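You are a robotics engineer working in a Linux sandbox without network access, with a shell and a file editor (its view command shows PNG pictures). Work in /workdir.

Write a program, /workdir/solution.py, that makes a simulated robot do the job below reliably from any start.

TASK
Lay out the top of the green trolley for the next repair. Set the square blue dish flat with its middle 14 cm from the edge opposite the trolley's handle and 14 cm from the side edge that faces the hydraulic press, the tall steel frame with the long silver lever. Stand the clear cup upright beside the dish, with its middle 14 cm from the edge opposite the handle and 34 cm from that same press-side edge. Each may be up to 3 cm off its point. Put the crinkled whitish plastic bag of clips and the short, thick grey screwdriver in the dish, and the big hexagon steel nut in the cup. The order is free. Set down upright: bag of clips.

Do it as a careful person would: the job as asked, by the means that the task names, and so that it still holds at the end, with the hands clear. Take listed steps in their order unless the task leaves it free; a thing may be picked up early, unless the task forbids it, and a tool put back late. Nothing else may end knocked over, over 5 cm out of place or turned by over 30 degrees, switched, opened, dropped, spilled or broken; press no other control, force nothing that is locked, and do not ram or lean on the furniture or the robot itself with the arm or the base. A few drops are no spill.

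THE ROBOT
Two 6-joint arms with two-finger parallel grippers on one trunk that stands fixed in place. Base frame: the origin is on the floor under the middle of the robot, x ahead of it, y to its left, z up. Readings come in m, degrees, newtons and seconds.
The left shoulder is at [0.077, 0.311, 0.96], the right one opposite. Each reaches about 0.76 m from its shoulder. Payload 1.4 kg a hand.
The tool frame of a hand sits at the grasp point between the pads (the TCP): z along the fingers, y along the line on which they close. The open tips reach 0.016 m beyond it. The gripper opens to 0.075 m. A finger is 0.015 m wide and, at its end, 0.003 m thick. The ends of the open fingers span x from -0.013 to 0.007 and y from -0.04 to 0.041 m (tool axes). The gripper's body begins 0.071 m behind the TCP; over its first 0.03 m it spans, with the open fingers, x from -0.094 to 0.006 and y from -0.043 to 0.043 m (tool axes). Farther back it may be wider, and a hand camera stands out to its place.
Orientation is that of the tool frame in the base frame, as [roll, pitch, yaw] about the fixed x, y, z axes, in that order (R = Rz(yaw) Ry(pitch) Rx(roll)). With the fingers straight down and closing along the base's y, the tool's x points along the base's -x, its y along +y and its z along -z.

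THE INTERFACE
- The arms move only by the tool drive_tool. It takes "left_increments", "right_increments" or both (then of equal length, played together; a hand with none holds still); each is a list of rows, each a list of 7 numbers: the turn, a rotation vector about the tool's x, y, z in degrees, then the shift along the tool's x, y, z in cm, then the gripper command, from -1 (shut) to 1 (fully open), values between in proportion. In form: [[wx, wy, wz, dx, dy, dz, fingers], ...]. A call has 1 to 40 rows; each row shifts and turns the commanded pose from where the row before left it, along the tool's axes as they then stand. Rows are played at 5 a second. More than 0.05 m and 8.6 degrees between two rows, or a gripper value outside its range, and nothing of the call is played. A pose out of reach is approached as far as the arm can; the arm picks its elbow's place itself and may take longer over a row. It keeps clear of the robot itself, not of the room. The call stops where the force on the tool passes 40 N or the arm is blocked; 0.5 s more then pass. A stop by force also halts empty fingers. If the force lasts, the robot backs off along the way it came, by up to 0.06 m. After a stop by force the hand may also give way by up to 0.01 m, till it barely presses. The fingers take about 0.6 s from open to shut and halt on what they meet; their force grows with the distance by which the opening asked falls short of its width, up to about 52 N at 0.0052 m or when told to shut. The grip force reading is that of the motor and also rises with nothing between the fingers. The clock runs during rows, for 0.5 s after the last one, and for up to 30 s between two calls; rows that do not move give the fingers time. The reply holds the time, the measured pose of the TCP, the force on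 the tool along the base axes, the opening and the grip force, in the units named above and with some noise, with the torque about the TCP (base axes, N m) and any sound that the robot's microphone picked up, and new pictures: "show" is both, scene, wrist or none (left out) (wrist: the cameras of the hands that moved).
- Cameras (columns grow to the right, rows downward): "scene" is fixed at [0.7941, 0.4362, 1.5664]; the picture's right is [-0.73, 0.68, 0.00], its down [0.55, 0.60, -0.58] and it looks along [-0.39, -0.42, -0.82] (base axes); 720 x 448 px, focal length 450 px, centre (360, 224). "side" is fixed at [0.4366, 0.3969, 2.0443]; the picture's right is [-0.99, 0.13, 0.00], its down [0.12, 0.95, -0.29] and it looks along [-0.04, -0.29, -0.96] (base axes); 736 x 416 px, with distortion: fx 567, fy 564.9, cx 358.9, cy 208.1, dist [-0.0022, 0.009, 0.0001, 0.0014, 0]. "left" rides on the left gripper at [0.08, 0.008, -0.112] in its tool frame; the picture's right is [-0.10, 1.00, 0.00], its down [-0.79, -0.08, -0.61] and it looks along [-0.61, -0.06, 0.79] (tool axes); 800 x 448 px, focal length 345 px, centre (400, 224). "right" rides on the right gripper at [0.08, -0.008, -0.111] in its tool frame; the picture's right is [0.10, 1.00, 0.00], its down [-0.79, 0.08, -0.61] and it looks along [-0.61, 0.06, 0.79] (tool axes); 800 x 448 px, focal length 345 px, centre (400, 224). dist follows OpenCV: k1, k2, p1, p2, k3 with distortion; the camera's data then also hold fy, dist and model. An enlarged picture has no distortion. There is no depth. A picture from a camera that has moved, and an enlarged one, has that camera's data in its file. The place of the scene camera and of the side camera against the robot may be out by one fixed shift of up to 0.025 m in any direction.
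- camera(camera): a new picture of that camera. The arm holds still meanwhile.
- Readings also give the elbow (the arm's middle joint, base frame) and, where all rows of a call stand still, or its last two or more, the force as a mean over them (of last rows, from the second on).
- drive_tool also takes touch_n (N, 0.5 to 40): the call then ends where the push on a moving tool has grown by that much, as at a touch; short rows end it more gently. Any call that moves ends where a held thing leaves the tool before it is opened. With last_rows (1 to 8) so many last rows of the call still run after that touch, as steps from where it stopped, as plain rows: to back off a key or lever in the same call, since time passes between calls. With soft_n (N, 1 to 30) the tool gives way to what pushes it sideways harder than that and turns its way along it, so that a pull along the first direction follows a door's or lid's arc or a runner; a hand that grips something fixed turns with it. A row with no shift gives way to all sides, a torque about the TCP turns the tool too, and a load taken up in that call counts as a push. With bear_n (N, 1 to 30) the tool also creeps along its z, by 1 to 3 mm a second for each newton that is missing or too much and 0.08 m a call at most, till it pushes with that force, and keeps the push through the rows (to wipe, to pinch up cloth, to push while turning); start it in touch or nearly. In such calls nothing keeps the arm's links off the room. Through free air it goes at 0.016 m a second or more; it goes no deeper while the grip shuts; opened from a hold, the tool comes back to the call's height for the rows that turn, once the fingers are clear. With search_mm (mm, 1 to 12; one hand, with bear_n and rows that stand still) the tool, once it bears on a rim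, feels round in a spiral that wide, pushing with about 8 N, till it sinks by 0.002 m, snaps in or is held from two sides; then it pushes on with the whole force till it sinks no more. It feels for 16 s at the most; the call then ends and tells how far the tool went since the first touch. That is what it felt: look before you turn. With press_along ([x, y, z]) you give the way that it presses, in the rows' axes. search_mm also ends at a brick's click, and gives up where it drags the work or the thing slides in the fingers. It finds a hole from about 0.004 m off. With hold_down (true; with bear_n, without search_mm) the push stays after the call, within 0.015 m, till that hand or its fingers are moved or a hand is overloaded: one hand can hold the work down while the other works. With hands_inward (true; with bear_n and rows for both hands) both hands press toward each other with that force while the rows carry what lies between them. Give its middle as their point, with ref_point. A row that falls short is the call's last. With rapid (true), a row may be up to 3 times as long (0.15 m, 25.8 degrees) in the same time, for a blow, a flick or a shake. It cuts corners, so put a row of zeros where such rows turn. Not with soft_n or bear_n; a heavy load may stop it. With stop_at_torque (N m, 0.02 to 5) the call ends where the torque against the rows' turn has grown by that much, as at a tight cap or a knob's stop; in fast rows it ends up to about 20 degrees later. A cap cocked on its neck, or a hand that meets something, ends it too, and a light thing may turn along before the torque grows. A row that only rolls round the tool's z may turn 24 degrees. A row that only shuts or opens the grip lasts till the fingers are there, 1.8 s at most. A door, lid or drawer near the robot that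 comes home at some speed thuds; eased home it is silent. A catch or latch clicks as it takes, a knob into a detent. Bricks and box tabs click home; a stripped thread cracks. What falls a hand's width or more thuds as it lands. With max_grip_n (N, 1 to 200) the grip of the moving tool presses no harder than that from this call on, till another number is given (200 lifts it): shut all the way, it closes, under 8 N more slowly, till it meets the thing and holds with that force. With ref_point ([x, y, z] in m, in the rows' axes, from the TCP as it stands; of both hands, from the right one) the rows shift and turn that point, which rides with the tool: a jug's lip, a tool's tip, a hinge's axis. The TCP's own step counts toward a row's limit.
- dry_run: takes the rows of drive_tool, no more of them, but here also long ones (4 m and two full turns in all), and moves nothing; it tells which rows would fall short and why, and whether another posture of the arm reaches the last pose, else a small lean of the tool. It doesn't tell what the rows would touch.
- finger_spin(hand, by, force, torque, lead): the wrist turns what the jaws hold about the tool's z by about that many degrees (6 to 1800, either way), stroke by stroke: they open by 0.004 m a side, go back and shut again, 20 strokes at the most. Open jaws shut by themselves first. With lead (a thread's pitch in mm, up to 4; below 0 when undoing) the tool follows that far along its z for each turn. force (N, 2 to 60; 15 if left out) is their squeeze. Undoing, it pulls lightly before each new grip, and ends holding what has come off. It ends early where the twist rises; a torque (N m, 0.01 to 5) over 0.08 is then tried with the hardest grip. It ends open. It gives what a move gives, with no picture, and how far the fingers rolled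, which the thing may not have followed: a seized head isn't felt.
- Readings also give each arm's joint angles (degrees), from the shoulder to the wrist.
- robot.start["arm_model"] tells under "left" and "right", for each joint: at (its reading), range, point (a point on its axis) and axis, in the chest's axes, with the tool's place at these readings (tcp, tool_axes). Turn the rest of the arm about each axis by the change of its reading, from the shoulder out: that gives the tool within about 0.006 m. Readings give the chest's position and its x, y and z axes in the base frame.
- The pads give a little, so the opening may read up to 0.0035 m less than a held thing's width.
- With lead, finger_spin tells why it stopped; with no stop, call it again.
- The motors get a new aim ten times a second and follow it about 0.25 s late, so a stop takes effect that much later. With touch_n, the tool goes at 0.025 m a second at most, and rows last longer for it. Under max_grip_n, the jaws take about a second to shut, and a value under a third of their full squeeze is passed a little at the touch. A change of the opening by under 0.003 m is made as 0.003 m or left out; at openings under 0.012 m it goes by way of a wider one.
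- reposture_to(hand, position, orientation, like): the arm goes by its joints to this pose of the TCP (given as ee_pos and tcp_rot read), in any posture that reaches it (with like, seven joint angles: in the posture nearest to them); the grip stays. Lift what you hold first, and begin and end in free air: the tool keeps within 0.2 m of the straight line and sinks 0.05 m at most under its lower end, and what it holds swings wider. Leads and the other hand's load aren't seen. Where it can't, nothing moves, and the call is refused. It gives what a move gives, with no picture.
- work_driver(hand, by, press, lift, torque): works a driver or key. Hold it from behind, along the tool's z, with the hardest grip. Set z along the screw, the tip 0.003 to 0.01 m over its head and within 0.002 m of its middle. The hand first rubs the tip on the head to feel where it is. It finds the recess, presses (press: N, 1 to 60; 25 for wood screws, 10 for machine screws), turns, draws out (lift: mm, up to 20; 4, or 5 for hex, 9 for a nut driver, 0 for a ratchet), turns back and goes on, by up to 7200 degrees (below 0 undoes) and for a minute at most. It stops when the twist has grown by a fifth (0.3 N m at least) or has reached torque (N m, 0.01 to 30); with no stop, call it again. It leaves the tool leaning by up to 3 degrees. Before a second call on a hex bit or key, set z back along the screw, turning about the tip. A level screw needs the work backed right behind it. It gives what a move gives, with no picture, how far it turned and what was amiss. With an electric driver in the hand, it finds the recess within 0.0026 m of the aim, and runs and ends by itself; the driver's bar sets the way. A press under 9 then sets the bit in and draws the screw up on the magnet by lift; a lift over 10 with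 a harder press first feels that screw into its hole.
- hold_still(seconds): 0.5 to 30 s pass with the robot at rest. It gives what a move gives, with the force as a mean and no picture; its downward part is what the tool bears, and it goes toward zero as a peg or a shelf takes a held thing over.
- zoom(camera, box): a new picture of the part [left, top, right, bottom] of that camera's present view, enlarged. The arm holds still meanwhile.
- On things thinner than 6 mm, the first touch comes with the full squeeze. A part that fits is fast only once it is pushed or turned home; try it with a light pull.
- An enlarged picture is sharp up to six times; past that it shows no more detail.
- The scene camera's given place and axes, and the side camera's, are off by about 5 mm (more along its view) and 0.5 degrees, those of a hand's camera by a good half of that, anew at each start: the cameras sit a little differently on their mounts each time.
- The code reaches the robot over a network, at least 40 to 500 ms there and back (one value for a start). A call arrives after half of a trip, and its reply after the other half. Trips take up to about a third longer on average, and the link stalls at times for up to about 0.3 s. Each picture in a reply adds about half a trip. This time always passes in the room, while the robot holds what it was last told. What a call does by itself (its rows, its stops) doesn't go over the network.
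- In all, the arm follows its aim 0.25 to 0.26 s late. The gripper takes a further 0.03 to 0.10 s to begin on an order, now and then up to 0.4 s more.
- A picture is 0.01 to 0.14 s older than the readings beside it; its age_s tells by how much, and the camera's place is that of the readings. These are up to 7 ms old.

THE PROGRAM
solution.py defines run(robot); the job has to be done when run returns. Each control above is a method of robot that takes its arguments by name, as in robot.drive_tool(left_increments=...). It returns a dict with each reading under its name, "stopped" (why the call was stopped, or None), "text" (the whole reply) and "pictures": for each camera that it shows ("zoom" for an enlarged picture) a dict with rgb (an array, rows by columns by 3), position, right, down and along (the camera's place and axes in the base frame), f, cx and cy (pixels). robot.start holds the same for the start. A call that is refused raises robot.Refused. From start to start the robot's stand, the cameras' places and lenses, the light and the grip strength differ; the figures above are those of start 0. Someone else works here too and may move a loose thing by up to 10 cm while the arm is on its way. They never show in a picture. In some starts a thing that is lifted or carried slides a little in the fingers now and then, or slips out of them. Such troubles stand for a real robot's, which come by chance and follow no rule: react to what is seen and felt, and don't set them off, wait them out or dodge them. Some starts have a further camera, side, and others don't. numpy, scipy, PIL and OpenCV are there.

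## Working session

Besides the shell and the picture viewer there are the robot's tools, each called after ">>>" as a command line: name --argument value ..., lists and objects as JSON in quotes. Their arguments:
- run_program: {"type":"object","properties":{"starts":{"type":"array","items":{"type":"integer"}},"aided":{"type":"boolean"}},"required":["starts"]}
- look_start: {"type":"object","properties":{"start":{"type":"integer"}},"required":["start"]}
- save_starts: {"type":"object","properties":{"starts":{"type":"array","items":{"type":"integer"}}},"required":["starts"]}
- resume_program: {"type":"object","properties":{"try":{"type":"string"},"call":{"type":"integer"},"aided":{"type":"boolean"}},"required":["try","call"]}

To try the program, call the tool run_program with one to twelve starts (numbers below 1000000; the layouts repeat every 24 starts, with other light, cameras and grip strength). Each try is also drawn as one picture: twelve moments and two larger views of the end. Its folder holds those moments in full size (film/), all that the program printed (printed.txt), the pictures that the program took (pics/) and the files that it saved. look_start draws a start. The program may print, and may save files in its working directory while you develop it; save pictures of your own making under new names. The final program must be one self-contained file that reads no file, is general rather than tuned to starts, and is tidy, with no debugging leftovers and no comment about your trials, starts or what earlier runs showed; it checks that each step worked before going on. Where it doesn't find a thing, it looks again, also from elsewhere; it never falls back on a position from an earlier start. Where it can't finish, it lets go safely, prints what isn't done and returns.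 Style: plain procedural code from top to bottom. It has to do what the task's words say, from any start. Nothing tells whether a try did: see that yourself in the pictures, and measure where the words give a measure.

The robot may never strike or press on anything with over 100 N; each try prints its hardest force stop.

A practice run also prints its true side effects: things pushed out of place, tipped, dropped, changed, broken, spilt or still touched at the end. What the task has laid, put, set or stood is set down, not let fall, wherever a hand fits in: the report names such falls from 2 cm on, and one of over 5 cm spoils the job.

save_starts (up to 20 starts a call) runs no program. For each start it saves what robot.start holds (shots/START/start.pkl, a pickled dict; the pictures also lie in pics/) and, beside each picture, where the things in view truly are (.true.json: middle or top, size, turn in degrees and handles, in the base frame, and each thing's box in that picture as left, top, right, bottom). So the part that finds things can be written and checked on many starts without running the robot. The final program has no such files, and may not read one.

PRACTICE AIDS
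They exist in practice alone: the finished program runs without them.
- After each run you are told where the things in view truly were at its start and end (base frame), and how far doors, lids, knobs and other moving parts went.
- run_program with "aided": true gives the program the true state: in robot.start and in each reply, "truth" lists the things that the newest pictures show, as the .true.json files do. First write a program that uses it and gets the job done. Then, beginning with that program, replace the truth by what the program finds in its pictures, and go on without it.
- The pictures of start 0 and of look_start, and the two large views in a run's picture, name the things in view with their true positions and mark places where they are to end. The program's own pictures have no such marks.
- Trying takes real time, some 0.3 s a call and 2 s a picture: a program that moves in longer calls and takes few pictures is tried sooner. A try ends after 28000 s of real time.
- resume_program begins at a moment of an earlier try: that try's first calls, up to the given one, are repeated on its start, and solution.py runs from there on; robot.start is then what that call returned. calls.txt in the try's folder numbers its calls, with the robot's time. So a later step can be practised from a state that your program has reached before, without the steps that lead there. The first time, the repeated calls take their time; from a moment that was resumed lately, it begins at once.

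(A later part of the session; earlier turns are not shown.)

```bash
cd /workdir && cat src/a_*.py src/b_views.py
```

```text
"""Lays out the trolley's top: the dish and the cup on their points, bag and screwdriver in the dish, nut in the cup.

The cameras are placed against the stains on the top, and the things are found by fitting their shapes to the
pictures. One thing is moved at a time; after each move all is looked at afresh, till nothing is left to do."""
import itertools

import cv2
import numpy as np
from scipy.optimize import least_squares
from scipy.spatial.transform import Rotation

# The trolley frame has its origin in the middle of the top's floor, x toward the handle and z up.
TOP_HALF = np.array([0.2415, 0.2615])   # to the middle of the rim
TOP_HEIGHT = 0.725
RIM_HEIGHT, RIM_HALF_WIDTH = 0.022, 0.004
MAP_STEP = 0.0015
UP = np.array([0.0, 0.0, 1.0])


# ---------------------------------------------------------------- geometry

def turn(degrees):
    """Rotation matrix (or stack of them) of a rotation vector given in degrees."""
    matrices = Rotation.from_rotvec(np.reshape(degrees, (-1, 3)), degrees=True).as_matrix()
    return matrices.reshape(np.shape(degrees) + (3,))


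def turn_of(matrix):
    return Rotation.from_matrix(matrix.reshape(-1, 3, 3)).as_rotvec(degrees=True).reshape(matrix.shape[:-1])


def yawed(degrees):
    return turn(np.multiply.outer(degrees, UP))


def wrapped(degrees, period=360):
    return (degrees + period / 2) % period - period / 2


def frame(position, axes):
    """Pose matrix (or stack of them) with this origin and these axes."""
    pose = np.zeros(np.broadcast_shapes(np.shape(position)[:-1], axes.shape[:-2]) + (4, 4))
    pose[..., :3, :3], pose[..., :3, 3], pose[..., 3, 3] = axes, position, 1
    return pose


def frame_at(place):
    """The pose of a place, which is x, y, z and a heading."""
    place = np.asarray(place, float)
    return frame(place[..., :3], yawed(place[..., 3]))


def posed(points, pose):
    return points @ np.swapaxes(pose[..., :3, :3], -1, -2) + pose[..., None, :3, 3]


def placed(points, place):
    return posed(points, frame_at(place))


def raised(pose, height):
    return frame(height * UP, np.eye(3)) @ pose


def pose_gap(pose, goal):
    """The shift (m) and the turn (degrees) that lead from a pose to a goal."""
    swing = turn_of(goal[..., :3, :3] @ np.swapaxes(pose[..., :3, :3], -1, -2))
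    return np.concatenate([goal[..., :3, 3] - pose[..., :3, 3], swing], -1)


def grid(*axes):
    return np.stack(np.meshgrid(*axes, indexing="ij"), -1).reshape(-1, len(axes)).astype(float)


def climb(score, guess, spread, rounds=10, count=120):
    """Cross-entropy search for the best parameters near a guess; score takes a stack of them."""
    random = np.random.default_rng(0)
    best, spread = np.array(guess, float), np.array(spread, float)
    middle = best
    for _ in range(rounds):
        trials = np.vstack([best, middle, middle + spread * random.standard_normal((count, len(best)))])
        values = score(trials)
        elite = trials[np.argsort(-values)[:count // 8]]
        best, middle = elite[0], elite.mean(0)
        spread = 0.35 * spread + 0.65 * elite.std(0)
    return best, values.max()


# ---------------------------------------------------------------- pictures

def make_view(picture):
    """A picture with its camera, its log colour ratios and its plain colour classes."""
    rgb = cv2.GaussianBlur(picture["rgb"].astype(np.float32), (0, 0), 0.7)
    red, green, blue = np.moveaxis(np.log(rgb + 6), -1, 0)
    axes = np.array([picture["right"], picture["down"], picture["along"]], float).T
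    view = {"rgb": rgb, "p": np.array(picture["position"], float), "R": turn(turn_of(axes)),
            "f": picture["f"], "c": np.array([picture["cx"], picture["cy"]]) - 0.5,
            "light": green, "g_r": green - red, "g_b": green - blue}
    paint = (view["g_b"] > 0.22) & (view["g_r"] > 0) & (view["g_r"] < 0.28) & (green > np.log(70))
    view["paint"] = [np.median(view[key][paint]) if paint.sum() > 300 else usual
                     for key, usual in (("g_r", 0.12), ("g_b", 0.39), ("light", 5.0))]
    view["green"] = paint
    return view


def project(view, points):
    """Pixel places of points; those behind the camera land far outside the picture."""
    local = (points - view["p"]) @ view["R"]
    depth = local[..., 2:]
    return np.where(depth > 0.01, view["c"] + view["f"] * local[..., :2] / np.maximum(depth, 0.01), -1e4)


def sample(image, pixels, outside=0.0):
    """Bilinear values of an image at pixel places of any shape."""
    flat = np.clip(pixels, -1e4, 1e4).reshape(-1, 2).astype(np.float32)
    padded = np.resize(flat, (-(-len(flat) // 1024), 1024, 2))
    values = cv2.remap(image.astype(np.float32, copy=False), padded, None, cv2.INTER_LINEAR,
                       borderValue=outside)
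    return values.reshape(-1)[:len(flat)].reshape(pixels.shape[:-1])


def moved_view(view, change):
    """The view with its camera shifted (m) and turned (degrees) by six numbers."""
    return {**view, "p": view["p"] + change[:3], "R": turn(change[3:]) @ view["R"]}


def camera_pose(view):
    return frame(view["p"], view["R"])


def seen_from(view, pose):
    """The view with its camera at this pose."""
    return {**view, "p": pose[:3, 3], "R": pose[:3, :3]}


# ---------------------------------------------------------------- the trolley

def rim_points(offset, height):
    """Points along the four sides of the top, this far outside the rim's middle."""
    along = np.linspace(-0.85, 0.85, 40)[:, None]
    sides = [axis * (TOP_HALF + offset) * sign + axis[::-1] * TOP_HALF * along
             for axis in np.eye(2) for sign in (-1, 1)]
    return np.dstack([sides, np.full((4, 40), height)])


def find_trolley(view):
    """Rough place of the green top in the base frame, and how much of its handle the view shows."""
    step = 0.006
    xs, ys = np.arange(-0.2, 1.3, step), np.arange(-0.75, 0.75, step)
    pixels = project(view, grid(xs, ys, [TOP_HEIGHT + RIM_HEIGHT])).reshape(len(xs), len(ys), 2)
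    blue = (view["g_b"] < -0.2) & (view["g_r"] > 0.25) & (view["light"] > np.log(75))
    top = sample(view["green"] + 0.6 * blue - 0.4, pixels)
    handle = sample((view["g_r"] > view["paint"][0] + 0.17) & (view["g_b"] > view["paint"][1])
                    & (view["light"] > np.log(80)), project(view, grid(xs, ys, [TOP_HEIGHT + 0.16])))
    handle = handle.reshape(top.shape)
    cells = grid(np.arange(-70, 71), np.arange(-70, 71)) * step
    found = []
    for yaw in np.arange(-90, 90, 3):
        beyond = (np.abs(cells @ yawed(yaw)[:2, :2]) - TOP_HALF).max(1).reshape(141, 141)
        fit = cv2.filter2D(top, -1, np.float32(beyond < 0) - np.float32((beyond >= 0) & (beyond < 0.04)),
                           borderType=cv2.BORDER_CONSTANT)
        i, j = np.unravel_index(fit.argmax(), fit.shape)
        found.append((fit.max(), xs[i], ys[j], yaw))
    _, x, y, yaw = max(found)
    sides = []
    for quarter in (0, 90, 180, 270):
        local = (grid(xs, ys) - [x, y]) @ yawed(yaw + quarter)[:2, :2]
        beside = (local[:, 0] > 0.27) & (local[:, 0] < 0.45) & (np.abs(local[:, 1]) < 0.2)
        sides.append(handle.ravel()[beside].sum())
    return np.array([x, y, TOP_HEIGHT, wrapped(yaw + 90 * np.argmax(sides))]), max(sides)


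def fit_rim(view):
    """The view with its camera set so that the rim lies on its bright line, and how well it does."""
    greenness = view["rgb"] @ np.float32([-0.5, 1, -0.5])
    greenness = np.clip(greenness / np.median(greenness[view["green"]]), 0, 1.5)
    middle = rim_points(0, RIM_HEIGHT)
    outward = project(view, rim_points(0.002, RIM_HEIGHT)) - project(view, middle)
    outward /= np.linalg.norm(outward, axis=-1, keepdims=True) + 1e-9
    pixel = np.linalg.norm(view["p"]) / view["f"]
    toward = view["p"] / np.linalg.norm(view["p"])

    def seen(trial):
        """Shift x, y, shift along the view and a turn about the trolley's middle."""
        shift = trial[:, None, :3] * [1, 1, 0] + trial[:, None, 2:3] * toward
        return (middle.reshape(-1, 3) @ turn(trial[:, 3:]).transpose(0, 2, 1) + shift)

    def contrast(trial, image, reach):
        pixels = project(view, seen(trial)).reshape(-1, 4, 40, 2)
        on, out, inner = (sample(image, pixels + k * reach * outward, np.nan) for k in (0, 1, -1))
        ridge = np.clip(on - out, -0.3, 0.4) + np.clip(on - inner, -0.3, 0.3)
        return np.nan_to_num(ridge).mean((1, 2)) - 0.004 * (trial[:, 3:5] ** 2).sum(1)

    soft = cv2.GaussianBlur(greenness, (0, 0), 0.002 / pixel)
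    shifts = np.arange(-0.036, 0.037, 0.004)
    trials = grid(shifts, shifts, np.arange(-0.04, 0.041, 0.02), [0], [0], np.arange(-3, 3.1, 1))
    values = contrast(trials, soft, 0.007 / pixel)
    fits = [climb(lambda t: contrast(t, greenness, 0.004 / pixel), start,
                  [0.002, 0.002, 0.01, 0.3, 0.3, 0.5], 16) for start in trials[np.argsort(-values)[:6]]]
    best, quality = max(fits, key=lambda fit: fit[1])
    back = turn(best[3:])
    shift = best[:3] * [1, 1, 0] + best[2] * toward
    return {**view, "p": (view["p"] - shift) @ back, "R": back.T @ view["R"]}, quality


# ---------------------------------------------------------------- the map of the top's floor

def map_points():
    xs, ys = (np.arange(-half, half, MAP_STEP) for half in TOP_HALF)
    return grid(xs, ys, [0]).reshape(len(xs), len(ys), 3)


def floor_pattern(view):
    """The rust and stains on the floor, laid out on the map, and the weight of each cell."""
    points = map_points()
    pixels = project(view, points)
    g_r, g_b, light = view["paint"]
    floor = ((view["g_b"] > 0.62 * g_b) & (view["g_b"] < 2.1 * g_b) & (view["g_r"] < g_r + 0.17)
             & (view["light"] > light - 1.2))
    floor = cv2.erode(cv2.morphologyEx(np.uint8(floor), cv2.MORPH_CLOSE, np.ones((3, 3))), np.ones((5, 5)))
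    at_rim = points + (view["p"] - points) * RIM_HEIGHT / max(view["p"][2], 0.04)
    clear = (np.maximum(np.abs(at_rim), np.abs(points))[..., :2] < TOP_HALF - 0.012).all(-1)
    ray = np.linalg.norm(points - view["p"], axis=-1)
    blur = ray * ray / view["p"][2] / view["f"]
    valid = np.float32((sample(floor, pixels) > 0.99) & clear & (blur < 0.008))
    stains = view["g_r"] + 0.5 * view["light"]
    sharp, soft = (sample(cv2.GaussianBlur(stains, (0, 0), s), pixels) for s in (0.5, 1.8))
    flat = np.where(blur < 0.0007, soft, sharp) * valid
    near, wide = (cv2.GaussianBlur(flat, (0, 0), s) / (cv2.GaussianBlur(valid, (0, 0), s) + 1e-4)
                  for s in (0.8, 6))
    return np.float32(np.tanh((near - wide) / 0.12) * valid), np.float32(valid / (blur + 0.001) ** 2)


def extend_map(floor_map, view):
    """Adds to the map what this view shows of the floor where the map is still blank."""
    pattern, weight = floor_pattern(view)
    fresh = (weight > 0) & ~floor_map["known"]
    floor_map["pattern"][fresh] = pattern[fresh]
    floor_map["known"] |= fresh


def match_floor(floor_map, view, reach):
    """Places on the map of patches of the view's floor, with the pixels where they are seen."""
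    pattern, weight = floor_pattern(view)
    points, half, cells = map_points(), 14, int(reach / MAP_STEP)
    known = np.pad(floor_map["pattern"], cells + half)
    known = known + np.float32(np.random.default_rng(0).normal(0, 0.01, known.shape))
    pattern, usable = np.pad(pattern, half), np.pad(weight > 0, half)
    share = cv2.blur(np.float32(weight > 0), (2 * half + 1,) * 2, borderType=cv2.BORDER_CONSTANT)
    stride = 7 if (share > 0.6).sum() < 15000 else 12
    places, pixels = [], []
    for i, j in np.argwhere(share[::stride, ::stride] > 0.6) * stride:
        patch = pattern[i:i + 2 * half + 1, j:j + 2 * half + 1]
        area = known[i:i + 2 * (half + cells) + 1, j:j + 2 * (half + cells) + 1]
        likeness = cv2.matchTemplate(area, patch, cv2.TM_CCOEFF_NORMED)
        a, b = np.unravel_index(likeness.argmax(), likeness.shape)
        if likeness[a, b] < 0.55 or min(a, b) == 0 or max(a, b) == 2 * cells:
            continue
        fine = [(v[2] - v[0]) / (4 * v[1] - 2 * v[0] - 2 * v[2] + 1e-9)
                for v in (likeness[a - 1:a + 2, b], likeness[a, b - 1:b + 2])]
        places.append(points[i, j] + MAP_STEP * np.array([a + fine[0] - cells, b + fine[1] - cells, 0]))
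        pixels.append(project(view, points[i, j]))
    return np.reshape(places, (-1, 3)), np.reshape(pixels, (-1, 2))


def floor_misfit(view, places, pixels):
    """How far the rays of these pixels meet the floor from where the map has them."""
    rays = np.c_[(pixels - view["c"]) / view["f"], np.ones(len(pixels))] @ view["R"].T
    hits = view["p"] + rays * (view["p"][2] / np.maximum(-rays[:, 2:], 1e-3))
    return (hits - places)[:, :2]


def register(floor_map, view, shift_doubt, turn_doubt):
    """The view with its camera placed by the floor's pattern, or None where that isn't seen."""
    doubt = np.repeat([shift_doubt, turn_doubt], 3)
    change = np.zeros(6)
    wide = min(0.09, 2.5 * shift_doubt + 2.5 * np.radians(turn_doubt) * np.linalg.norm(view["p"]))
    for reach in (wide, 0.012, 0.006):
        places, pixels = match_floor(floor_map, moved_view(view, change), reach)
        if len(places) < 8:
            return None
        if reach == wide:
            start = floor_misfit(view, places, pixels) + places[:, :2]
            _, agree = cv2.estimateAffine2D(start, places[:, :2].copy(), ransacReprojThreshold=0.006)
            if agree is None or agree.sum() < 6:
                return None
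            places, pixels = places[agree.ravel() > 0], pixels[agree.ravel() > 0]
        blur = 0.0005 + 0.0005 * ((places - view["p"]) ** 2).sum(1, keepdims=True) / view["p"][2] * 345 / view["f"]

        def misfit(trial):
            return np.r_[(floor_misfit(moved_view(view, trial), places, pixels) / blur).ravel(), trial / doubt]

        change = least_squares(misfit, change, x_scale=doubt, loss="soft_l1", f_scale=1.5).x
    good = np.linalg.norm(misfit(change)[:-6].reshape(-1, 2), axis=1) < 2
    if good.sum() < 10 or good.mean() < 0.6:
        return None
    return moved_view(view, change)
```

```bash
cd /workdir && cat src/c_*.py src/d_*.py
```

```text
# ---------------------------------------------------------------- shapes

def box_ring(x0, x1, y0, y1, z):
    return np.array([[x0, y0, z], [x1, y0, z], [x1, y1, z], [x0, y1, z]])


def round_ring(rx, ry, z, corners=24):
    angles = np.arange(corners) * 2 * np.pi / corners
    return np.c_[rx * np.cos(angles), ry * np.sin(angles), np.full(corners, z)]


def rod(stations, height):
    """Rings along x, from (x, radius) pairs, about an axis at this height."""
    return np.array([round_ring(r, r, x, 12)[:, [2, 0, 1]] + height * UP for x, r in stations])


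def skin(rings, step):
    """Points about one step apart on the surface that joins a stack of rings."""
    points = []
    for low, high in zip(rings[:-1], rings[1:]):
        for ring in np.linspace(low, high, 2 + int(np.linalg.norm(high - low, axis=1).max() / step)):
            for a, b in zip(ring, np.roll(ring, -1, 0)):
                points.append(np.linspace(a, b, 1 + int(np.linalg.norm(b - a) / step), endpoint=False))
    return np.vstack(points)


# Each shape is a list of convex parts, each part a stack of rings; z = 0 is what it rests on.
DISH_HALF, DISH_HEIGHT, DISH_FLOOR = 0.1, 0.025, 0.003
CUP_FOOT, CUP_MOUTH, CUP_HEIGHT = 0.036, 0.042, 0.1
NUT_RADIUS, NUT_WIDTH, NUT_HEIGHT = 0.0165, 0.0286, 0.027
SHAPES = {
    "dish": [np.array([box_ring(-0.099, 0.099, -0.099, 0.099, z) for z in (0, DISH_HEIGHT)])],
    "cup": [np.array([round_ring(CUP_FOOT, CUP_FOOT, 0), round_ring(CUP_MOUTH, CUP_MOUTH, CUP_HEIGHT)])],
    "bag": [np.array([round_ring(*ring) for ring in (
        (0.061, 0.021, 0), (0.067, 0.0255, 0.02), (0.068, 0.0265, 0.045), (0.064, 0.025, 0.07),
        (0.052, 0.02, 0.088), (0.022, 0.012, 0.102), (0.02, 0.001, 0.103))])],
    "screwdriver": [rod([(-0.0725, 0.014), (-0.064, 0.0205), (-0.012, 0.0205), (0.028, 0.016), (0.0325, 0.01)], 0.018),
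                    rod([(0.0325, 0.0025), (0.0725, 0.0025)], 0.018)],
    "nut": [np.array([round_ring(r, r, z, 12) for r, z in
                      ((NUT_RADIUS, 0), (NUT_RADIUS, NUT_HEIGHT), (0.008, NUT_HEIGHT))])],
    "lying nut": [np.array([round_ring(NUT_RADIUS, NUT_RADIUS, x, 6)[:, [2, 0, 1]] + NUT_WIDTH / 2 * UP
                            for x in (-NUT_HEIGHT / 2, NUT_HEIGHT / 2)])],
    "carton": [np.array([box_ring(-0.065, 0.065, -0.031, 0.031, z) for z in (0, 0.09)])],
}
SKINS = {name: np.vstack([skin(part, 0.002) for part in parts]) for name, parts in SHAPES.items()}
SYMMETRY = {"dish": 90, "cup": 1e-6, "bag": 180, "screwdriver": 360, "nut": 1e-6, "lying nut": 90, "carton": 180}


def hand_parts(gap):
    """The fingers, the body, the wrist and the camera on its stalk, in the tool frame."""
    sections = [(0.016, -0.007, 0, 0.003), (-0.011, -0.030, 0, 0.008), (-0.034, -0.049, 0.001, 0.017),
                (-0.047, -0.067, 0.002, 0.024), (-0.058, -0.094, 0.003, 0.031), (-0.072, -0.094, 0.003, 0.031)]
    fingers = [np.array([box_ring(back, 0.007, side * (gap / 2 + inner), side * (gap / 2 + outer), z)
                         for z, back, inner, outer in sections]) for side in (-1, 1)]
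    body = np.array([box_ring(-0.094, 0.007, -0.044, 0.044, z) for z in (-0.063, -0.095)])
    wrist = np.array([round_ring(r, r, z, 12) - [0.044, 0, 0] for r, z in ((0.033, -0.095), (0.045, -0.25))])
    camera = rod([(-0.01, 0.008), (0.065, 0.008), (0.07, 0.022), (0.102, 0.022)], -0.124)
    return fingers + [body, wrist, camera]


# ---------------------------------------------------------------- finding the things

def silhouette(view, parts, grow=0):
    """Mask of what these convex point sets cover in the view."""
    mask = np.zeros(view["light"].shape, np.uint8)
    for points in parts:
        pixels = project(view, points.reshape(-1, 3))
        pixels = pixels[pixels[:, 0] > -1e4]
        if len(pixels) > 2:
            cv2.fillConvexPoly(mask, cv2.convexHull(np.int32(np.clip(pixels, -9e3, 9e3).round())), 1)
    return cv2.dilate(mask, np.ones((2 * grow + 1,) * 2)) > 0


def thing_parts(thing):
    return [placed(part.reshape(-1, 3), thing["place"]) for part in SHAPES[thing["shape"]]]


def walls(half_x, half_y, height, place):
    foot = placed(box_ring(-half_x, half_x, -half_y, half_y, 0), place)
    return [np.array([a, b, a + height * UP, b + height * UP]) for a, b in zip(foot, np.roll(foot, 1, 0))]


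def add_colours(view, robot_parts):
    """Adds to a placed view how blue, yellow and pale its pixels are, and where the robot hides the top."""
    def ramp(value, width):
        return np.clip(0.5 + value / width, 0, 1)

    _, g_b, light = view["paint"]
    view["blue"] = ramp(view["g_r"] - view["g_b"] - 0.4, 0.3)
    view["yellow"] = ramp(view["g_b"] - 1.0, 0.4)
    view["lit"] = ramp(view["light"] - light + 1.15, 0.3)
    view["pale"] = ramp(0.68 * g_b - view["g_b"], 0.4 * g_b) * (1 - view["blue"])
    view["hidden"] = silhouette(view, robot_parts, 4)
    inside = [box_ring(-TOP_HALF[0], TOP_HALF[0], -TOP_HALF[1], TOP_HALF[1], z) for z in (0, RIM_HEIGHT)]
    cells = np.vstack([skin(np.array(inside), 0.02), grid(*(np.linspace(-h, h, 20) for h in TOP_HALF), [0])])
    view["over top"] = silhouette(view, [cells])
    return view


def evidence(view, name, others):
    """Per pixel, from 1 (the colour of this thing) through 0 (no telling) to -1 (bare background)."""
    rim = silhouette(view, walls(*TOP_HALF, RIM_HEIGHT, [0, 0, 0, 0]))
    if name == "dish":
        says = view["blue"] * view["over top"] - (1 - view["blue"]) * (1 - view["pale"]) * (1 - view["yellow"]) * ~rim
    elif name == "carton":
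        says = view["yellow"] - (1 - view["yellow"]) * (1 - view["pale"]) * view["lit"] * ~rim
    else:
        if "dish" in others:
            rim |= silhouette(view, walls(DISH_HALF, DISH_HALF, DISH_HEIGHT, others["dish"]["place"]))
        says = (view["pale"] * view["lit"] - (1 - view["pale"]) * (1 - view["yellow"]) * ~rim) * view["over top"]
        known = [part for other, thing in others.items() if other != "dish" for part in thing_parts(thing)]
        says = np.where(silhouette(view, known, 2), np.minimum(says, 0), says)
    return np.float32(says * ~view["hidden"])


def outline(view, shape, place):
    """Points of a shape that make its outline in the view, and the way outward at each (pixels a metre)."""
    points, outward = [np.zeros((0, 3))], [np.zeros((0, 2))]
    for part in SHAPES[shape]:
        corners = part.reshape(-1, 3)
        pixels = project(view, placed(corners, place))
        if (pixels[:, 0] <= -1e4).any():
            continue
        hull = cv2.convexHull(np.float32(pixels), returnPoints=False).ravel()
        scale = view["f"] / ((place[:3] - view["p"]) @ view["R"][:, 2])
        lengths = np.r_[0, np.linalg.norm(pixels[np.roll(hull, -1)] - pixels[hull], axis=1).cumsum()]
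        stops = np.linspace(0, lengths[-1], int(np.clip(lengths[-1] / (0.004 * scale), 8, 120)), endpoint=False)
        k = np.searchsorted(lengths, stops, "right") - 1
        a, b = hull[k], np.roll(hull, -1)[k]
        share = ((stops - lengths[k]) / np.diff(lengths)[k])[:, None]
        points.append(corners[a] * (1 - share) + corners[b] * share)
        outward.append((pixels[b] - pixels[a])[:, ::-1] * [1, -1] / np.diff(lengths)[k, None] * scale)
    return np.vstack(points), np.vstack(outward)


def cup_mouth(view, places):
    """How well a thin bright ring, the cup's mouth, shows at each place."""
    step = max(0.003, 2.2 * np.linalg.norm(view["p"] - places[0, :3]) / view["f"])
    inner, on, outer = (project(view, placed(round_ring(r, r, CUP_HEIGHT, 36), places))
                        for r in CUP_MOUTH - 0.001 + np.array([-step, 0, step]))
    shine = view["light"] - view["g_b"]
    ridge = sample(shine, on) - np.maximum(sample(shine, inner), sample(shine, outer))
    return (np.clip(ridge / 0.15, -0.3, 1) * sample(~view["hidden"], on)).mean(-1)


def nut_face(view, places, says):
    """How well a bright ring round a dark hole, the nut's upper face, shows at each place."""
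    hole, face, beyond = (project(view, placed(round_ring(r, r, NUT_HEIGHT, 12), places))
                          for r in (0.0035, 0.012, 0.0185))
    depth = sample(view["light"], face) - sample(view["light"], hole).mean(-1, keepdims=True)
    bright = sample(says, face)
    edge = bright.mean(-1) - sample(says, beyond).mean(-1)
    return (np.clip(depth / 1.2, 0, 1) * np.maximum(bright, 0)).mean(-1) + 0.15 * edge


def nut_flats(view, places, says):
    """How well three bright flats, the upper ones of a nut that lies on its side, show at each place."""
    across = [(-0.0195, 0.0143), (-0.013, 0.0205), (0, NUT_WIDTH), (0.013, 0.0205), (0.0195, 0.0143)]
    points = np.array([[x, y, z] for x in (-0.0165, -0.0115, 0, 0.0115, 0.0165) for y, z in across])
    on_nut = np.pad(np.ones((3, 3), bool), 1).ravel()
    shown = sample(says, project(view, placed(points, places)))
    return np.maximum(shown, 0.2 * shown)[:, on_nut].mean(1) - np.maximum(shown, 0)[:, ~on_nut].mean(1)


def cup_is_filled(views, things):
    """Whether most views show sharp edges on the cup's even floor, through its mouth or through its wall."""
    cup = things["cup"]["place"][:3]
    spots = cup + grid(*[np.linspace(-0.035, 0.035, 71)] * 2, [0.004]).reshape(71, 71, 3)
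    others = [part for name in things if name not in ("cup", "nut", "dish") for part in thing_parts(things[name])]
    edges = []
    for view in views:
        pixels = project(view, spots)
        at_mouth = spots + (view["p"] - spots) * CUP_HEIGHT / view["p"][2]
        on_floor, in_mouth = (np.linalg.norm((points - cup)[..., :2], axis=-1) for points in (spots, at_mouth))
        free = sample(~(view["hidden"] | silhouette(view, others, 3)), pixels) > 0.99
        free = cv2.erode(np.uint8(free & (on_floor < 0.029) & (np.abs(in_mouth - CUP_MOUTH) > 0.005)), np.ones((5, 5)))
        if free.sum() > 700:
            slope = np.hypot(*np.gradient(cv2.GaussianBlur(sample(view["light"], pixels), (0, 0), 1)))
            edges.append(np.percentile(slope[free > 0], 92))
    return len(edges) > 0 and np.median(edges) > 0.025


def rest_height(places, others):
    """The height of what lies under each place: the top's floor or the dish's."""
    if "dish" not in others:
        return np.zeros(len(places))
    dish = others["dish"]["place"]
    return DISH_FLOOR * (np.abs((places[:, :2] - dish[:2]) @ yawed(dish[3])[:2, :2]).max(1) < DISH_HALF)


def fit_thing(views, name, shape, things):
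    """The place where a shape best matches the views, with the mark that each view gives it."""
    earlier, others = things.get(name), {other: things[other] for other in things if other != name}
    says = [evidence(view, name, others) for view in views]
    body = SHAPES[shape][0].reshape(-1, 3)
    middle = (body.min(0) + body.max(0)) / 2
    spots = SKINS[shape][np.random.default_rng(0).choice(len(SKINS[shape]), 60)]
    spots = middle + (spots - middle) * np.linspace(0.6, 1, 60)[:, None]
    step = 0.003 if name in ("cup", "nut") else 0.01
    headings = np.arange(0, 180, 30) if shape == "lying nut" else np.arange(0, SYMMETRY[shape], 15)
    nut_mark = nut_flats if shape == "lying nut" else nut_face
    cells = grid(*(np.arange(-half + 0.01, half, step) for half in TOP_HALF))
    if earlier is not None and earlier["seen"]:
        cells = cells[np.linalg.norm(cells - earlier["place"][:2], axis=1) < 0.14]

    def full(trials):
        return np.c_[trials[:, :2], rest_height(trials, others), trials[:, 2]]

    def rough(trials):
        places = full(trials)
        if name == "nut":
            return sum(nut_mark(view, places, image) for view, image in zip(views, says))
        points = placed(spots, places)
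        return sum(sample(image, project(view, points)).mean(-1)
                   + (2 * cup_mouth(view, places) if shape == "cup" else 0) for view, image in zip(views, says))

    def close(trials, outlines, reaches):
        places, marks = full(trials), np.zeros((len(views), len(trials)))
        for k, (view, image, (points, outward)) in enumerate(zip(views, says, outlines)):
            if name == "nut":
                marks[k] = nut_mark(view, places, image)
            elif len(points):
                pixels = project(view, placed(points, places))
                edge = np.mean([sample(image, pixels - r * outward) - sample(image, pixels + r * outward)
                                for r in reaches], (0, 2)) / 2
                marks[k] = 0.5 * edge + cup_mouth(view, places) if shape == "cup" else edge
        return marks

    trials = np.vstack([np.c_[cells, np.full(len(cells), heading)] for heading in headings])
    values = np.concatenate([rough(chunk) for chunk in np.array_split(trials, 1 + len(trials) // 5000)])
    starts = [trials[values.argmax()]]
    if shape == "screwdriver":
        starts.append(starts[0] + [*(yawed(starts[0][2])[:2, 0] * -0.04), 180])
    if earlier is not None:
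        starts.append(earlier["place"][[0, 1, 3]])
    weights = np.array([1 / np.sqrt(np.linalg.norm(view["p"] - [*starts[-1][:2], 0.04])) for view in views])
    fits = []
    for best in starts:
        for reaches, spread in (((0.002, 0.005, 0.01), step * 0.6), ((0.0015, 0.003), 0.002)):
            outlines = [outline(view, shape, full(best[None])[0]) for view in views]
            swing = 0 if len(headings) == 1 else 8 if name == "nut" else spread * 1200
            best, value = climb(lambda t: weights @ close(t, outlines, reaches), best, [spread, spread, swing], 7, 80)
        fits.append((value, best, close(best[None], outlines, reaches)[:, 0]))
    _, best, marks = max(fits, key=lambda fit: fit[0])
    return {"shape": shape, "place": full(best[None])[0], "marks": marks}


def find_lever(views):
    """The two ends of the press's silver lever beside the top, and how clearly it shows."""
    def ends(trials):
        return np.stack([np.c_[np.full(len(trials), x), trials[:, k:k + 2]] for x, k in ((-0.2, 0), (0.3, 2))], 1)

    def band(trials):
        points = np.moveaxis(np.linspace(*np.moveaxis(ends(trials), 1, 0), 30), 0, 1)
        total = 0
        for view, image in zip(views, steel):
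            across = np.cross(points - view["p"], points[:, -1:] - points[:, :1])
            across /= np.linalg.norm(across, axis=-1, keepdims=True)
            left, on_left, on_right, right = (sample(image, project(view, points + k * across))
                                              for k in (-0.02, -0.005, 0.005, 0.02))
            total = total + ((on_left + on_right) / 2 - np.maximum(left, right)).mean(-1)
        return total

    steel = [np.float32((np.abs(view["paint"][1] - 0.385 - view["g_b"]) < 0.055)
                        & (np.abs(view["paint"][0] - 0.115 - view["g_r"]) < 0.07)
                        & (view["light"] > view["paint"][2] - 0.6)) for view in views]
    outs, heights = np.arange(0.28, 0.46, 0.012), np.arange(0.04, 0.3, 0.025)
    trials = np.vstack([grid(side * outs, heights, side * outs, heights) for side in (-1, 1)])
    trials = trials[np.abs(trials[:, 0] - trials[:, 2]) < 0.05]
    best, clarity = climb(band, trials[band(trials).argmax()], [0.006, 0.012, 0.006, 0.012])
    return ends(best[None])[0], clarity


def fit_fingers(view, gap):
    """How far the fingertips lie from where a hand camera (told in the tool frame) expects them, or None."""
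    corners = np.array([[0.007, 0.0065, -0.0065], [0.007, 0.0028, 0.013], [0.007, 0, 0.013],
                        [-0.0065, 0, 0.013], [-0.019, 0, -0.0015]]) + [0, gap / 2, 0]
    counts = (14, 5, 10, 8)
    edge = np.vstack([np.linspace(a, b, n) for a, b, n in zip(corners, corners[1:], counts)])
    points = np.vstack([edge * [1, side, 1] for side in (-1, 1)])
    along = np.vstack([side * np.diff(project(view, corners * [1, side, 1]), axis=0).repeat(counts, 0)
                       for side in (-1, 1)])
    outward = along[:, ::-1] * [-1, 1] / np.linalg.norm(along, axis=1, keepdims=True)
    shade = np.sqrt(view["rgb"][..., 1])

    def contrast(shifts, reach):
        pixels = project(view, points + shifts[:, None])
        steps = np.tanh((sample(shade, pixels + reach * outward) - sample(shade, pixels - reach * outward)) / 5)
        return steps.reshape(len(shifts), 2, -1).mean(2)

    trials = grid(*[np.arange(-0.009, 0.0091, 0.001)] * 3)
    shift, _ = climb(lambda t: contrast(t, 1.2).mean(1), trials[contrast(trials, 2.5).mean(1).argmax()], [0.001] * 3)
    return shift if contrast(shift[None], 1.2).min() > 0.55 and np.abs(shift).max() < 0.012 else None
```

```bash
cd /workdir && cat src/e_*.py src/f_*.py
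```

```text
# ---------------------------------------------------------------- the arms

JOINTS = [0, 1, 3, 4, 5, 6]
FRICTION = np.array([0.18, 0.68, 0.33, 0.3, 0.22, 0.25])   # degrees by which each joint trails its aim
FINGERS_DOWN = np.diag([-1.0, 1.0, -1.0])
FULL_GAP = 0.075
TRUNK_FRONT, TRUNK_LEDGE = 0.205, -0.055   # a hand's camera keeps ahead of this or above that, in the chest's frame


def make_arm(start, side, base):
    """An arm with its chain of joints told in the trolley frame; base is the base frame's pose there."""
    model = start["arm_model"][side]
    chest = base @ frame(start["chest position"], np.transpose(start["chest axes"]))
    axes = np.array(model["axis"])[JOINTS] @ chest[:3, :3].T
    chain = {"at": np.array(model["at"])[JOINTS], "range": np.array(model["range"])[JOINTS].T + [[1.5], [-1.5]],
             "axis": axes / np.linalg.norm(axes, axis=1, keepdims=True),
             "point": posed(np.array(model["point"])[JOINTS], chest),
             "tool": chest @ frame(model["tcp"], turn(turn_of(np.transpose(model["tool_axes"]))))}
    arm = {"side": side, "told": chain, "true": chain, "chest": chest, "fingers": 1.0,
           "sightings": [], "tip shifts": []}
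    read(arm, start)
    aim_where_it_is(arm)
    outward = 1 if side == "left" else -1
    arm["rest"] = chest @ frame([0.25, 0.38 * outward, 0.055], FINGERS_DOWN)
    return arm


def read(arm, reply):
    arm["angles"] = np.array(reply[arm["side"] + "_joint angles"])[JOINTS]
    arm["gap"] = reply[arm["side"] + "_finger_gap"]
    arm["push"] = reply[arm["side"] + "_contact_force"][2]
    arm["slipped"] = "left the tool" in (reply.get("stopped") or "")


def aim_where_it_is(arm):
    arm["aim"], arm["lead"] = arm["angles"], np.zeros(6)


def forward(chain, angles):
    """The tool's pose, its change for a degree of each joint, and the joints' places."""
    link, axes, points = frame(np.zeros(angles.shape[:-1] + (3,)), np.eye(3)), [], []
    for k, (axis, point) in enumerate(zip(chain["axis"], chain["point"])):
        axes.append(link[..., :3, :3] @ axis)
        points.append(link[..., :3, :3] @ point + link[..., :3, 3])
        swing = turn(np.multiply.outer(angles[..., k] - chain["at"][k], axis))
        link = link @ frame(point - swing @ point, swing)
    tool, axes, points = link @ chain["tool"], np.stack(axes, -2), np.stack(points, -2)
    rates = np.concatenate([np.radians(np.cross(axes, tool[..., None, :3, 3] - points)), axes], -1)
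    return tool, np.swapaxes(rates, -1, -2), points


def inverse(chain, goal, angles, rounds=22):
    """The joint angles within range that come nearest to a pose (or each of a stack), and by what they miss it."""
    weights, (low, high) = np.repeat([1, 0.0018], 3), chain["range"]
    angles = np.broadcast_to(angles, goal.shape[:-2] + (6,))
    for _ in range(rounds):
        tool, rates, _ = forward(chain, angles)
        miss, rates = pose_gap(tool, goal) * weights, rates * weights[:, None]
        pull = (miss[..., None, :] @ rates)[..., 0, :]
        free = ~((angles <= low) & (pull < 0) | (angles >= high) & (pull > 0))
        rates = rates * free[..., None, :]
        step = np.linalg.solve(np.swapaxes(rates, -1, -2) @ rates + 2e-8 * np.eye(6), (pull * free)[..., None])[..., 0]
        angles = np.clip(angles + step / np.maximum(1, np.abs(step).max(-1, keepdims=True) / 20), low, high)
        if np.abs(step).max() < 0.01:
            break
    return angles, np.linalg.norm(miss, axis=-1)


def reach_margin(arm, poses):
    """Degrees that the joints have left at each pose; below zero where it is out of reach or meets the trunk.

    Those of the elbow count less toward its stretched end, where the hand is hard to steer."""
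    chain = arm["true"]
    angles, miss = inverse(chain, poses, chain["at"] * [0, 1, 1, 1, 1, 0])
    left = np.minimum((angles - chain["range"][0]) / [1, 1, 4, 1, 1, 1], chain["range"][1] - angles)
    camera = np.linalg.inv(arm["chest"]) @ forward(arm["told"], angles)[0] @ arm["mount"]
    clear = (camera[..., 0, 3] > TRUNK_FRONT) | (camera[..., 2, 3] > TRUNK_LEDGE)
    return np.where((miss < 0.001) & clear, left.min(-1), -1)


def hand_pose(arm):
    return forward(arm["true"], arm["angles"])[0]


def attitude(arm, pose):
    """Heading, lean and roll of the hand against the chest."""
    return Rotation.from_matrix(arm["chest"][:3, :3].T @ pose[:3, :3] @ FINGERS_DOWN).as_euler("ZYX", degrees=True)


def between(arm, start, end, shares):
    """Poses on the straight way between two, turning the way round that the wrist allows."""
    shares = np.asarray(shares)[:, None]
    angles = (1 - shares) * attitude(arm, start) + shares * attitude(arm, end)
    axes = arm["chest"][:3, :3] @ Rotation.from_euler("ZYX", angles, degrees=True).as_matrix() @ FINGERS_DOWN
    return frame((1 - shares) * start[:3, 3] + shares * end[:3, 3], axes)


def calibrate(arms):
    """Corrects the arms' chains by the poses at which their cameras have truly been seen to be."""
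    doubt = np.r_[[0.025] * 3, np.tile(np.repeat([2.5, 0.003, 1.0], [6, 3, 3]), len(arms))]
    noise = np.repeat([0.0015, 0.3], 3)
    rows, sides = [np.diag(1 / doubt)], [np.zeros(len(doubt))]
    for k, arm in enumerate(arms):
        for angles, camera in arm["sightings"]:
            tool, rates, _ = forward(arm["told"], angles)
            row = np.zeros((6, len(doubt)))
            row[:3, :3] = np.eye(3)
            row[:, 3 + 12 * k:15 + 12 * k] = np.hstack([rates, np.kron(np.eye(2), tool[:3, :3])])
            rows.append(row / noise[:, None])
            sides.append(pose_gap(tool, camera @ np.linalg.inv(camera_mount(arm))) / noise)
    errors = np.linalg.lstsq(np.vstack(rows), np.concatenate(sides), rcond=None)[0]
    for k, arm in enumerate(arms):
        told, shift, own = arm["told"], errors[:3], errors[3 + 12 * k:15 + 12 * k]
        true = {**told, "at": told["at"] - own[:6], "point": told["point"] + shift,
                "tool": frame(shift, np.eye(3)) @ told["tool"] @ frame(own[6:9], turn(own[9:]))}
        for angles, camera in arm["sightings"][-1:]:
            seen = camera @ np.linalg.inv(camera_mount(arm))
            true["tool"] = true["tool"] @ np.linalg.inv(forward(true, angles)[0]) @ seen
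        arm["true"] = true


def camera_mount(arm):
    """The pose of the hand's camera against its fingers."""
    shift = np.median(arm["tip shifts"], 0) if arm["tip shifts"] else np.zeros(3)
    return frame(-shift, np.eye(3)) @ arm["mount"]


def arm_parts(arm):
    """Convex point sets that cover the links and the hand."""
    tool, _, points = forward(arm["true"], arm["angles"])
    ball = grid(*[[-1, -0.3, 0.3, 1]] * 3)
    ball *= 0.06 / np.linalg.norm(ball, axis=1, keepdims=True)
    links = [np.vstack([a + ball, b + ball]) for a, b in zip(points[1:4], points[2:5])]
    return [posed(part.reshape(-1, 3), tool) for part in hand_parts(arm["gap"])] + links


def play(robot, arm, aims, **options):
    """Plays joint aims as rows of the tool; returns the last reply, in which falling short counts as a stop."""
    for first in range(0, len(aims), 40):
        poses = forward(arm["told"], np.vstack([arm["aim"], aims[first:first + 40]]))[0]
        steps = np.linalg.inv(poses[:-1]) @ poses[1:]
        rows = np.c_[turn_of(steps[:, :3, :3]), 100 * steps[:, :3, 3], np.full(len(steps), arm["fingers"])]
        reply = robot.drive_tool(**{arm["side"] + "_increments": rows.tolist()}, **options)
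        if "out of reach" in reply["text"] and not reply["stopped"]:
            reply = {**reply, "stopped": "out of reach"}
        read(arm, reply)
        arm["aim"] = aims[first:first + 40][-1]
        if reply["stopped"] or np.abs(arm["aim"] - arm["angles"]).max() > 6:
            aim_where_it_is(arm)
            break
    return reply


def drive(robot, arm, poses, stride=0.026, **options):
    """Takes the hand through poses, aiming ahead by what friction and load hold back; False if stopped."""
    way = [hand_pose(arm)]
    for pose in poses:
        swing = np.abs(attitude(arm, pose) - attitude(arm, way[-1])).sum()
        count = int(max(np.linalg.norm(pose_gap(way[-1], pose)[:3]) / stride, swing / min(4.5, 250 * stride))) + 2
        shares = np.arange(1, count + 1) / count
        way += list(between(arm, way[-1], pose, shares * shares * (3 - 2 * shares)))
    angles, aims = arm["angles"], [arm["aim"]]
    loaded = arm["fingers"] == -1
    sag = np.clip(arm["aim"] - angles - arm["lead"], *np.array([-1, 1]) * (4 if loaded else 1.5))
    for pose in way[1:]:
        step = inverse(arm["true"], pose, angles)[0] - angles
        angles = angles + step
        arm["lead"] = np.clip(arm["lead"] + 3 * step, -FRICTION, FRICTION)
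        sag = sag if loaded else sag * np.exp(-np.abs(step).max() / 6)
        aim = angles + arm["lead"] + sag
        row = pose_gap(*forward(arm["told"], np.array([aims[-1], aim]))[0])
        pieces = 1 + int(max(np.linalg.norm(row[:3]) / 0.046, np.linalg.norm(row[3:]) / 8))
        aims += list(np.linspace(aims[-1], aim, pieces + 1)[1:])
    try:
        return not play(robot, arm, np.array(aims[1:]), **options)["stopped"]
    except robot.Refused:
        return False


def settle(robot, arm, pose, within=0.0025):
    """Corrects the hand's pose till it is this near; False if it stays well off."""
    for _ in range(4):
        now = hand_pose(arm)
        shift, swing = np.linalg.norm(pose_gap(now, pose).reshape(2, 3), axis=1)
        if shift < within and swing < 3:
            break
        if not drive(robot, arm, [pose if swing > 2 else frame(pose[:3, 3], now[:3, :3])], 0.008):
            return False
    return np.linalg.norm(pose_gap(hand_pose(arm), pose)[:3]) < within + 0.005


def set_fingers(robot, arm, gap, **options):
    arm["fingers"] = 2 * gap / FULL_GAP - 1
    return play(robot, arm, np.array([arm["aim"]] * 3), **options)


# ---------------------------------------------------------------- looking

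NAMES = ("dish", "carton", "cup", "nut", "bag", "screwdriver")
LEAST_MARK = {"dish": 0.15, "carton": 0.15, "cup": 0.45, "nut": 0.8, "lying nut": 0.7, "bag": 0.25, "screwdriver": 0.3}


def zoom_box(view):
    """The part of a fixed camera's picture that holds the top and what stands on it."""
    corners = project(view, grid([-0.28, 0.28], [-0.3, 0.3], [0, 0.08]))
    height, width = view["light"].shape
    return np.clip(np.r_[corners.min(0), corners.max(0)], 0, [width, height] * 2).astype(int).tolist()


def set_up(robot, start):
    """Finds the trolley and the press, maps the top's floor and places the cameras against it; None if it can't."""
    wide = {camera: make_view(picture) for camera, picture in start["pictures"].items()}
    fixed = [camera for camera in wide if camera not in ("left", "right")]
    trolley, handle = max((find_trolley(wide[camera]) for camera in fixed), key=lambda found: found[1])
    if handle < 30:
        trolley, handle = max((find_trolley(view) for view in wide.values()), key=lambda found: found[1])
    if handle < 30:
        return None
    base = np.linalg.inv(frame_at(trolley))
    wide = {camera: seen_from(view, base @ camera_pose(view)) for camera, view in wide.items()}
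    cells = map_points().shape[:2]
    bench = {"robot": robot, "base": base, "things": {}, "fixed": {}, "lever": [], "misses": [], "cleared for": None,
             "arms": [make_arm(start, side, base) for side in ("left", "right")],
             "floor": {"pattern": np.zeros(cells, np.float32), "known": np.zeros(cells, bool)}}
    rims = []
    for camera in fixed:
        view = make_view(robot.zoom(camera=camera, box=zoom_box(wide[camera]))["pictures"]["zoom"])
        told = base @ camera_pose(view)
        rims.append((*fit_rim(seen_from(view, told)), camera, told))
    for view, quality, camera, told in sorted(rims, key=lambda rim: -rim[1]):
        if bench["fixed"]:
            view = register(bench["floor"], seen_from(view, told), 0.02, 1.5)
        if view is not None and (bench["fixed"] or quality > 0.12):
            extend_map(bench["floor"], view)
            bench["fixed"][camera] = {"box": zoom_box(wide[camera]), "pose": camera_pose(view)}
            wide[camera] = seen_from(wide[camera], camera_pose(view) @ np.linalg.inv(told) @ camera_pose(wide[camera]))
    if not bench["fixed"]:
        return None
    for arm in bench["arms"]:
        arm["mount"] = np.linalg.inv(hand_pose(arm)) @ camera_pose(wide[arm["side"]])
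    hands = [place_hand_view(bench, arm, wide[arm["side"]]) for arm in bench["arms"]]
    lever, clarity = find_lever([wide[camera] for camera in bench["fixed"]] + [view for view in hands if view])
    if clarity < 0.2:
        return None
    bench["press side"] = np.sign(lever[0, 1])
    lever = lever + np.outer([-0.1, 0.4], lever[1] - lever[0])
    bench["lever"] = [np.vstack([end + round_ring(0.014, 0.014, 0, 8)[:, ::-1] for end in lever])]
    return bench


def place_hand_view(bench, arm, view):
    """Places a hand's picture by the floor's pattern and corrects the arm by it; None where it can't."""
    if arm["gap"] > 0.02 and arm["fingers"] > -1 and len(arm["tip shifts"]) < 5:
        shift = fit_fingers(seen_from(view, arm["mount"]), arm["gap"])
        arm["tip shifts"] += [] if shift is None else [shift]
    view = seen_from(view, hand_pose(arm) @ camera_mount(arm))
    for doubt in ((0.005, 1.5), (0.015, 4)) if arm["sightings"] else ((0.02, 4),):
        registered = register(bench["floor"], view, *doubt)
        if registered is not None:
            arm["sightings"].append((arm["angles"], camera_pose(registered)))
            calibrate(bench["arms"])
            return registered
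    return None


def look(bench, arms, fixed=True):
    """New views, placed and coloured, from the cameras of these hands and from the fixed ones."""
    robot, views = bench["robot"], []
    for arm in arms:
        picture = play(robot, arm, arm["aim"][None], show="wrist")["pictures"][arm["side"]]
        view = place_hand_view(bench, arm, make_view(picture))
        arm["sighted"] = view is not None
        if view is not None:
            other = [part for each in bench["arms"] if each is not arm for part in arm_parts(each)]
            views.append(add_colours(view, arm_parts(arm)[:3] + other + bench["lever"]))
    for camera, known in bench["fixed"].items() if fixed else ():
        view = seen_from(make_view(robot.zoom(camera=camera, box=known["box"])["pictures"]["zoom"]), known["pose"])
        extend_map(bench["floor"], view)
        views.append(add_colours(view, [part for arm in bench["arms"] for part in arm_parts(arm)] + bench["lever"]))
    return views


def locate(bench, views, names):
    """Brings the places of these things up to date; returns those that are no longer where they were."""
    things, moved = bench["things"], []
    for name in names if views else ():
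        earlier = things.get(name)
        found = fit_thing(views, name, name if earlier is None else earlier["shape"], things)
        found["seen"] = found["marks"].max() >= LEAST_MARK[found["shape"]]
        if earlier is not None:
            earlier["seen"] = found["seen"]
            swing = wrapped(found["place"][3] - earlier["place"][3], SYMMETRY[found["shape"]])
            found["place"][3] = earlier["place"][3] + swing
            if found["seen"] and (np.linalg.norm(found["place"][:2] - earlier["place"][:2]) > 0.012 or abs(swing) > 12):
                moved.append(name)
        if found["seen"]:
            things[name] = found
    return moved


def search(bench, views):
    """Looks for all that hasn't been seen; the nut may also lie on its side, or in the cup."""
    things = bench["things"]
    locate(bench, views, [name for name in NAMES if not is_seen(bench, name)])
    if views and not is_seen(bench, "nut"):
        lying = fit_thing(views, "nut", "lying nut", things)
        if lying["marks"].max() >= LEAST_MARK["lying nut"]:
            things["nut"] = {**lying, "seen": True}
        elif is_seen(bench, "cup") and cup_is_filled(views, things):
            things["nut"] = {**lying, "place": things["cup"]["place"].copy(), "seen": True}


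def is_seen(bench, name):
    return name in bench["things"] and bench["things"][name]["seen"]
```

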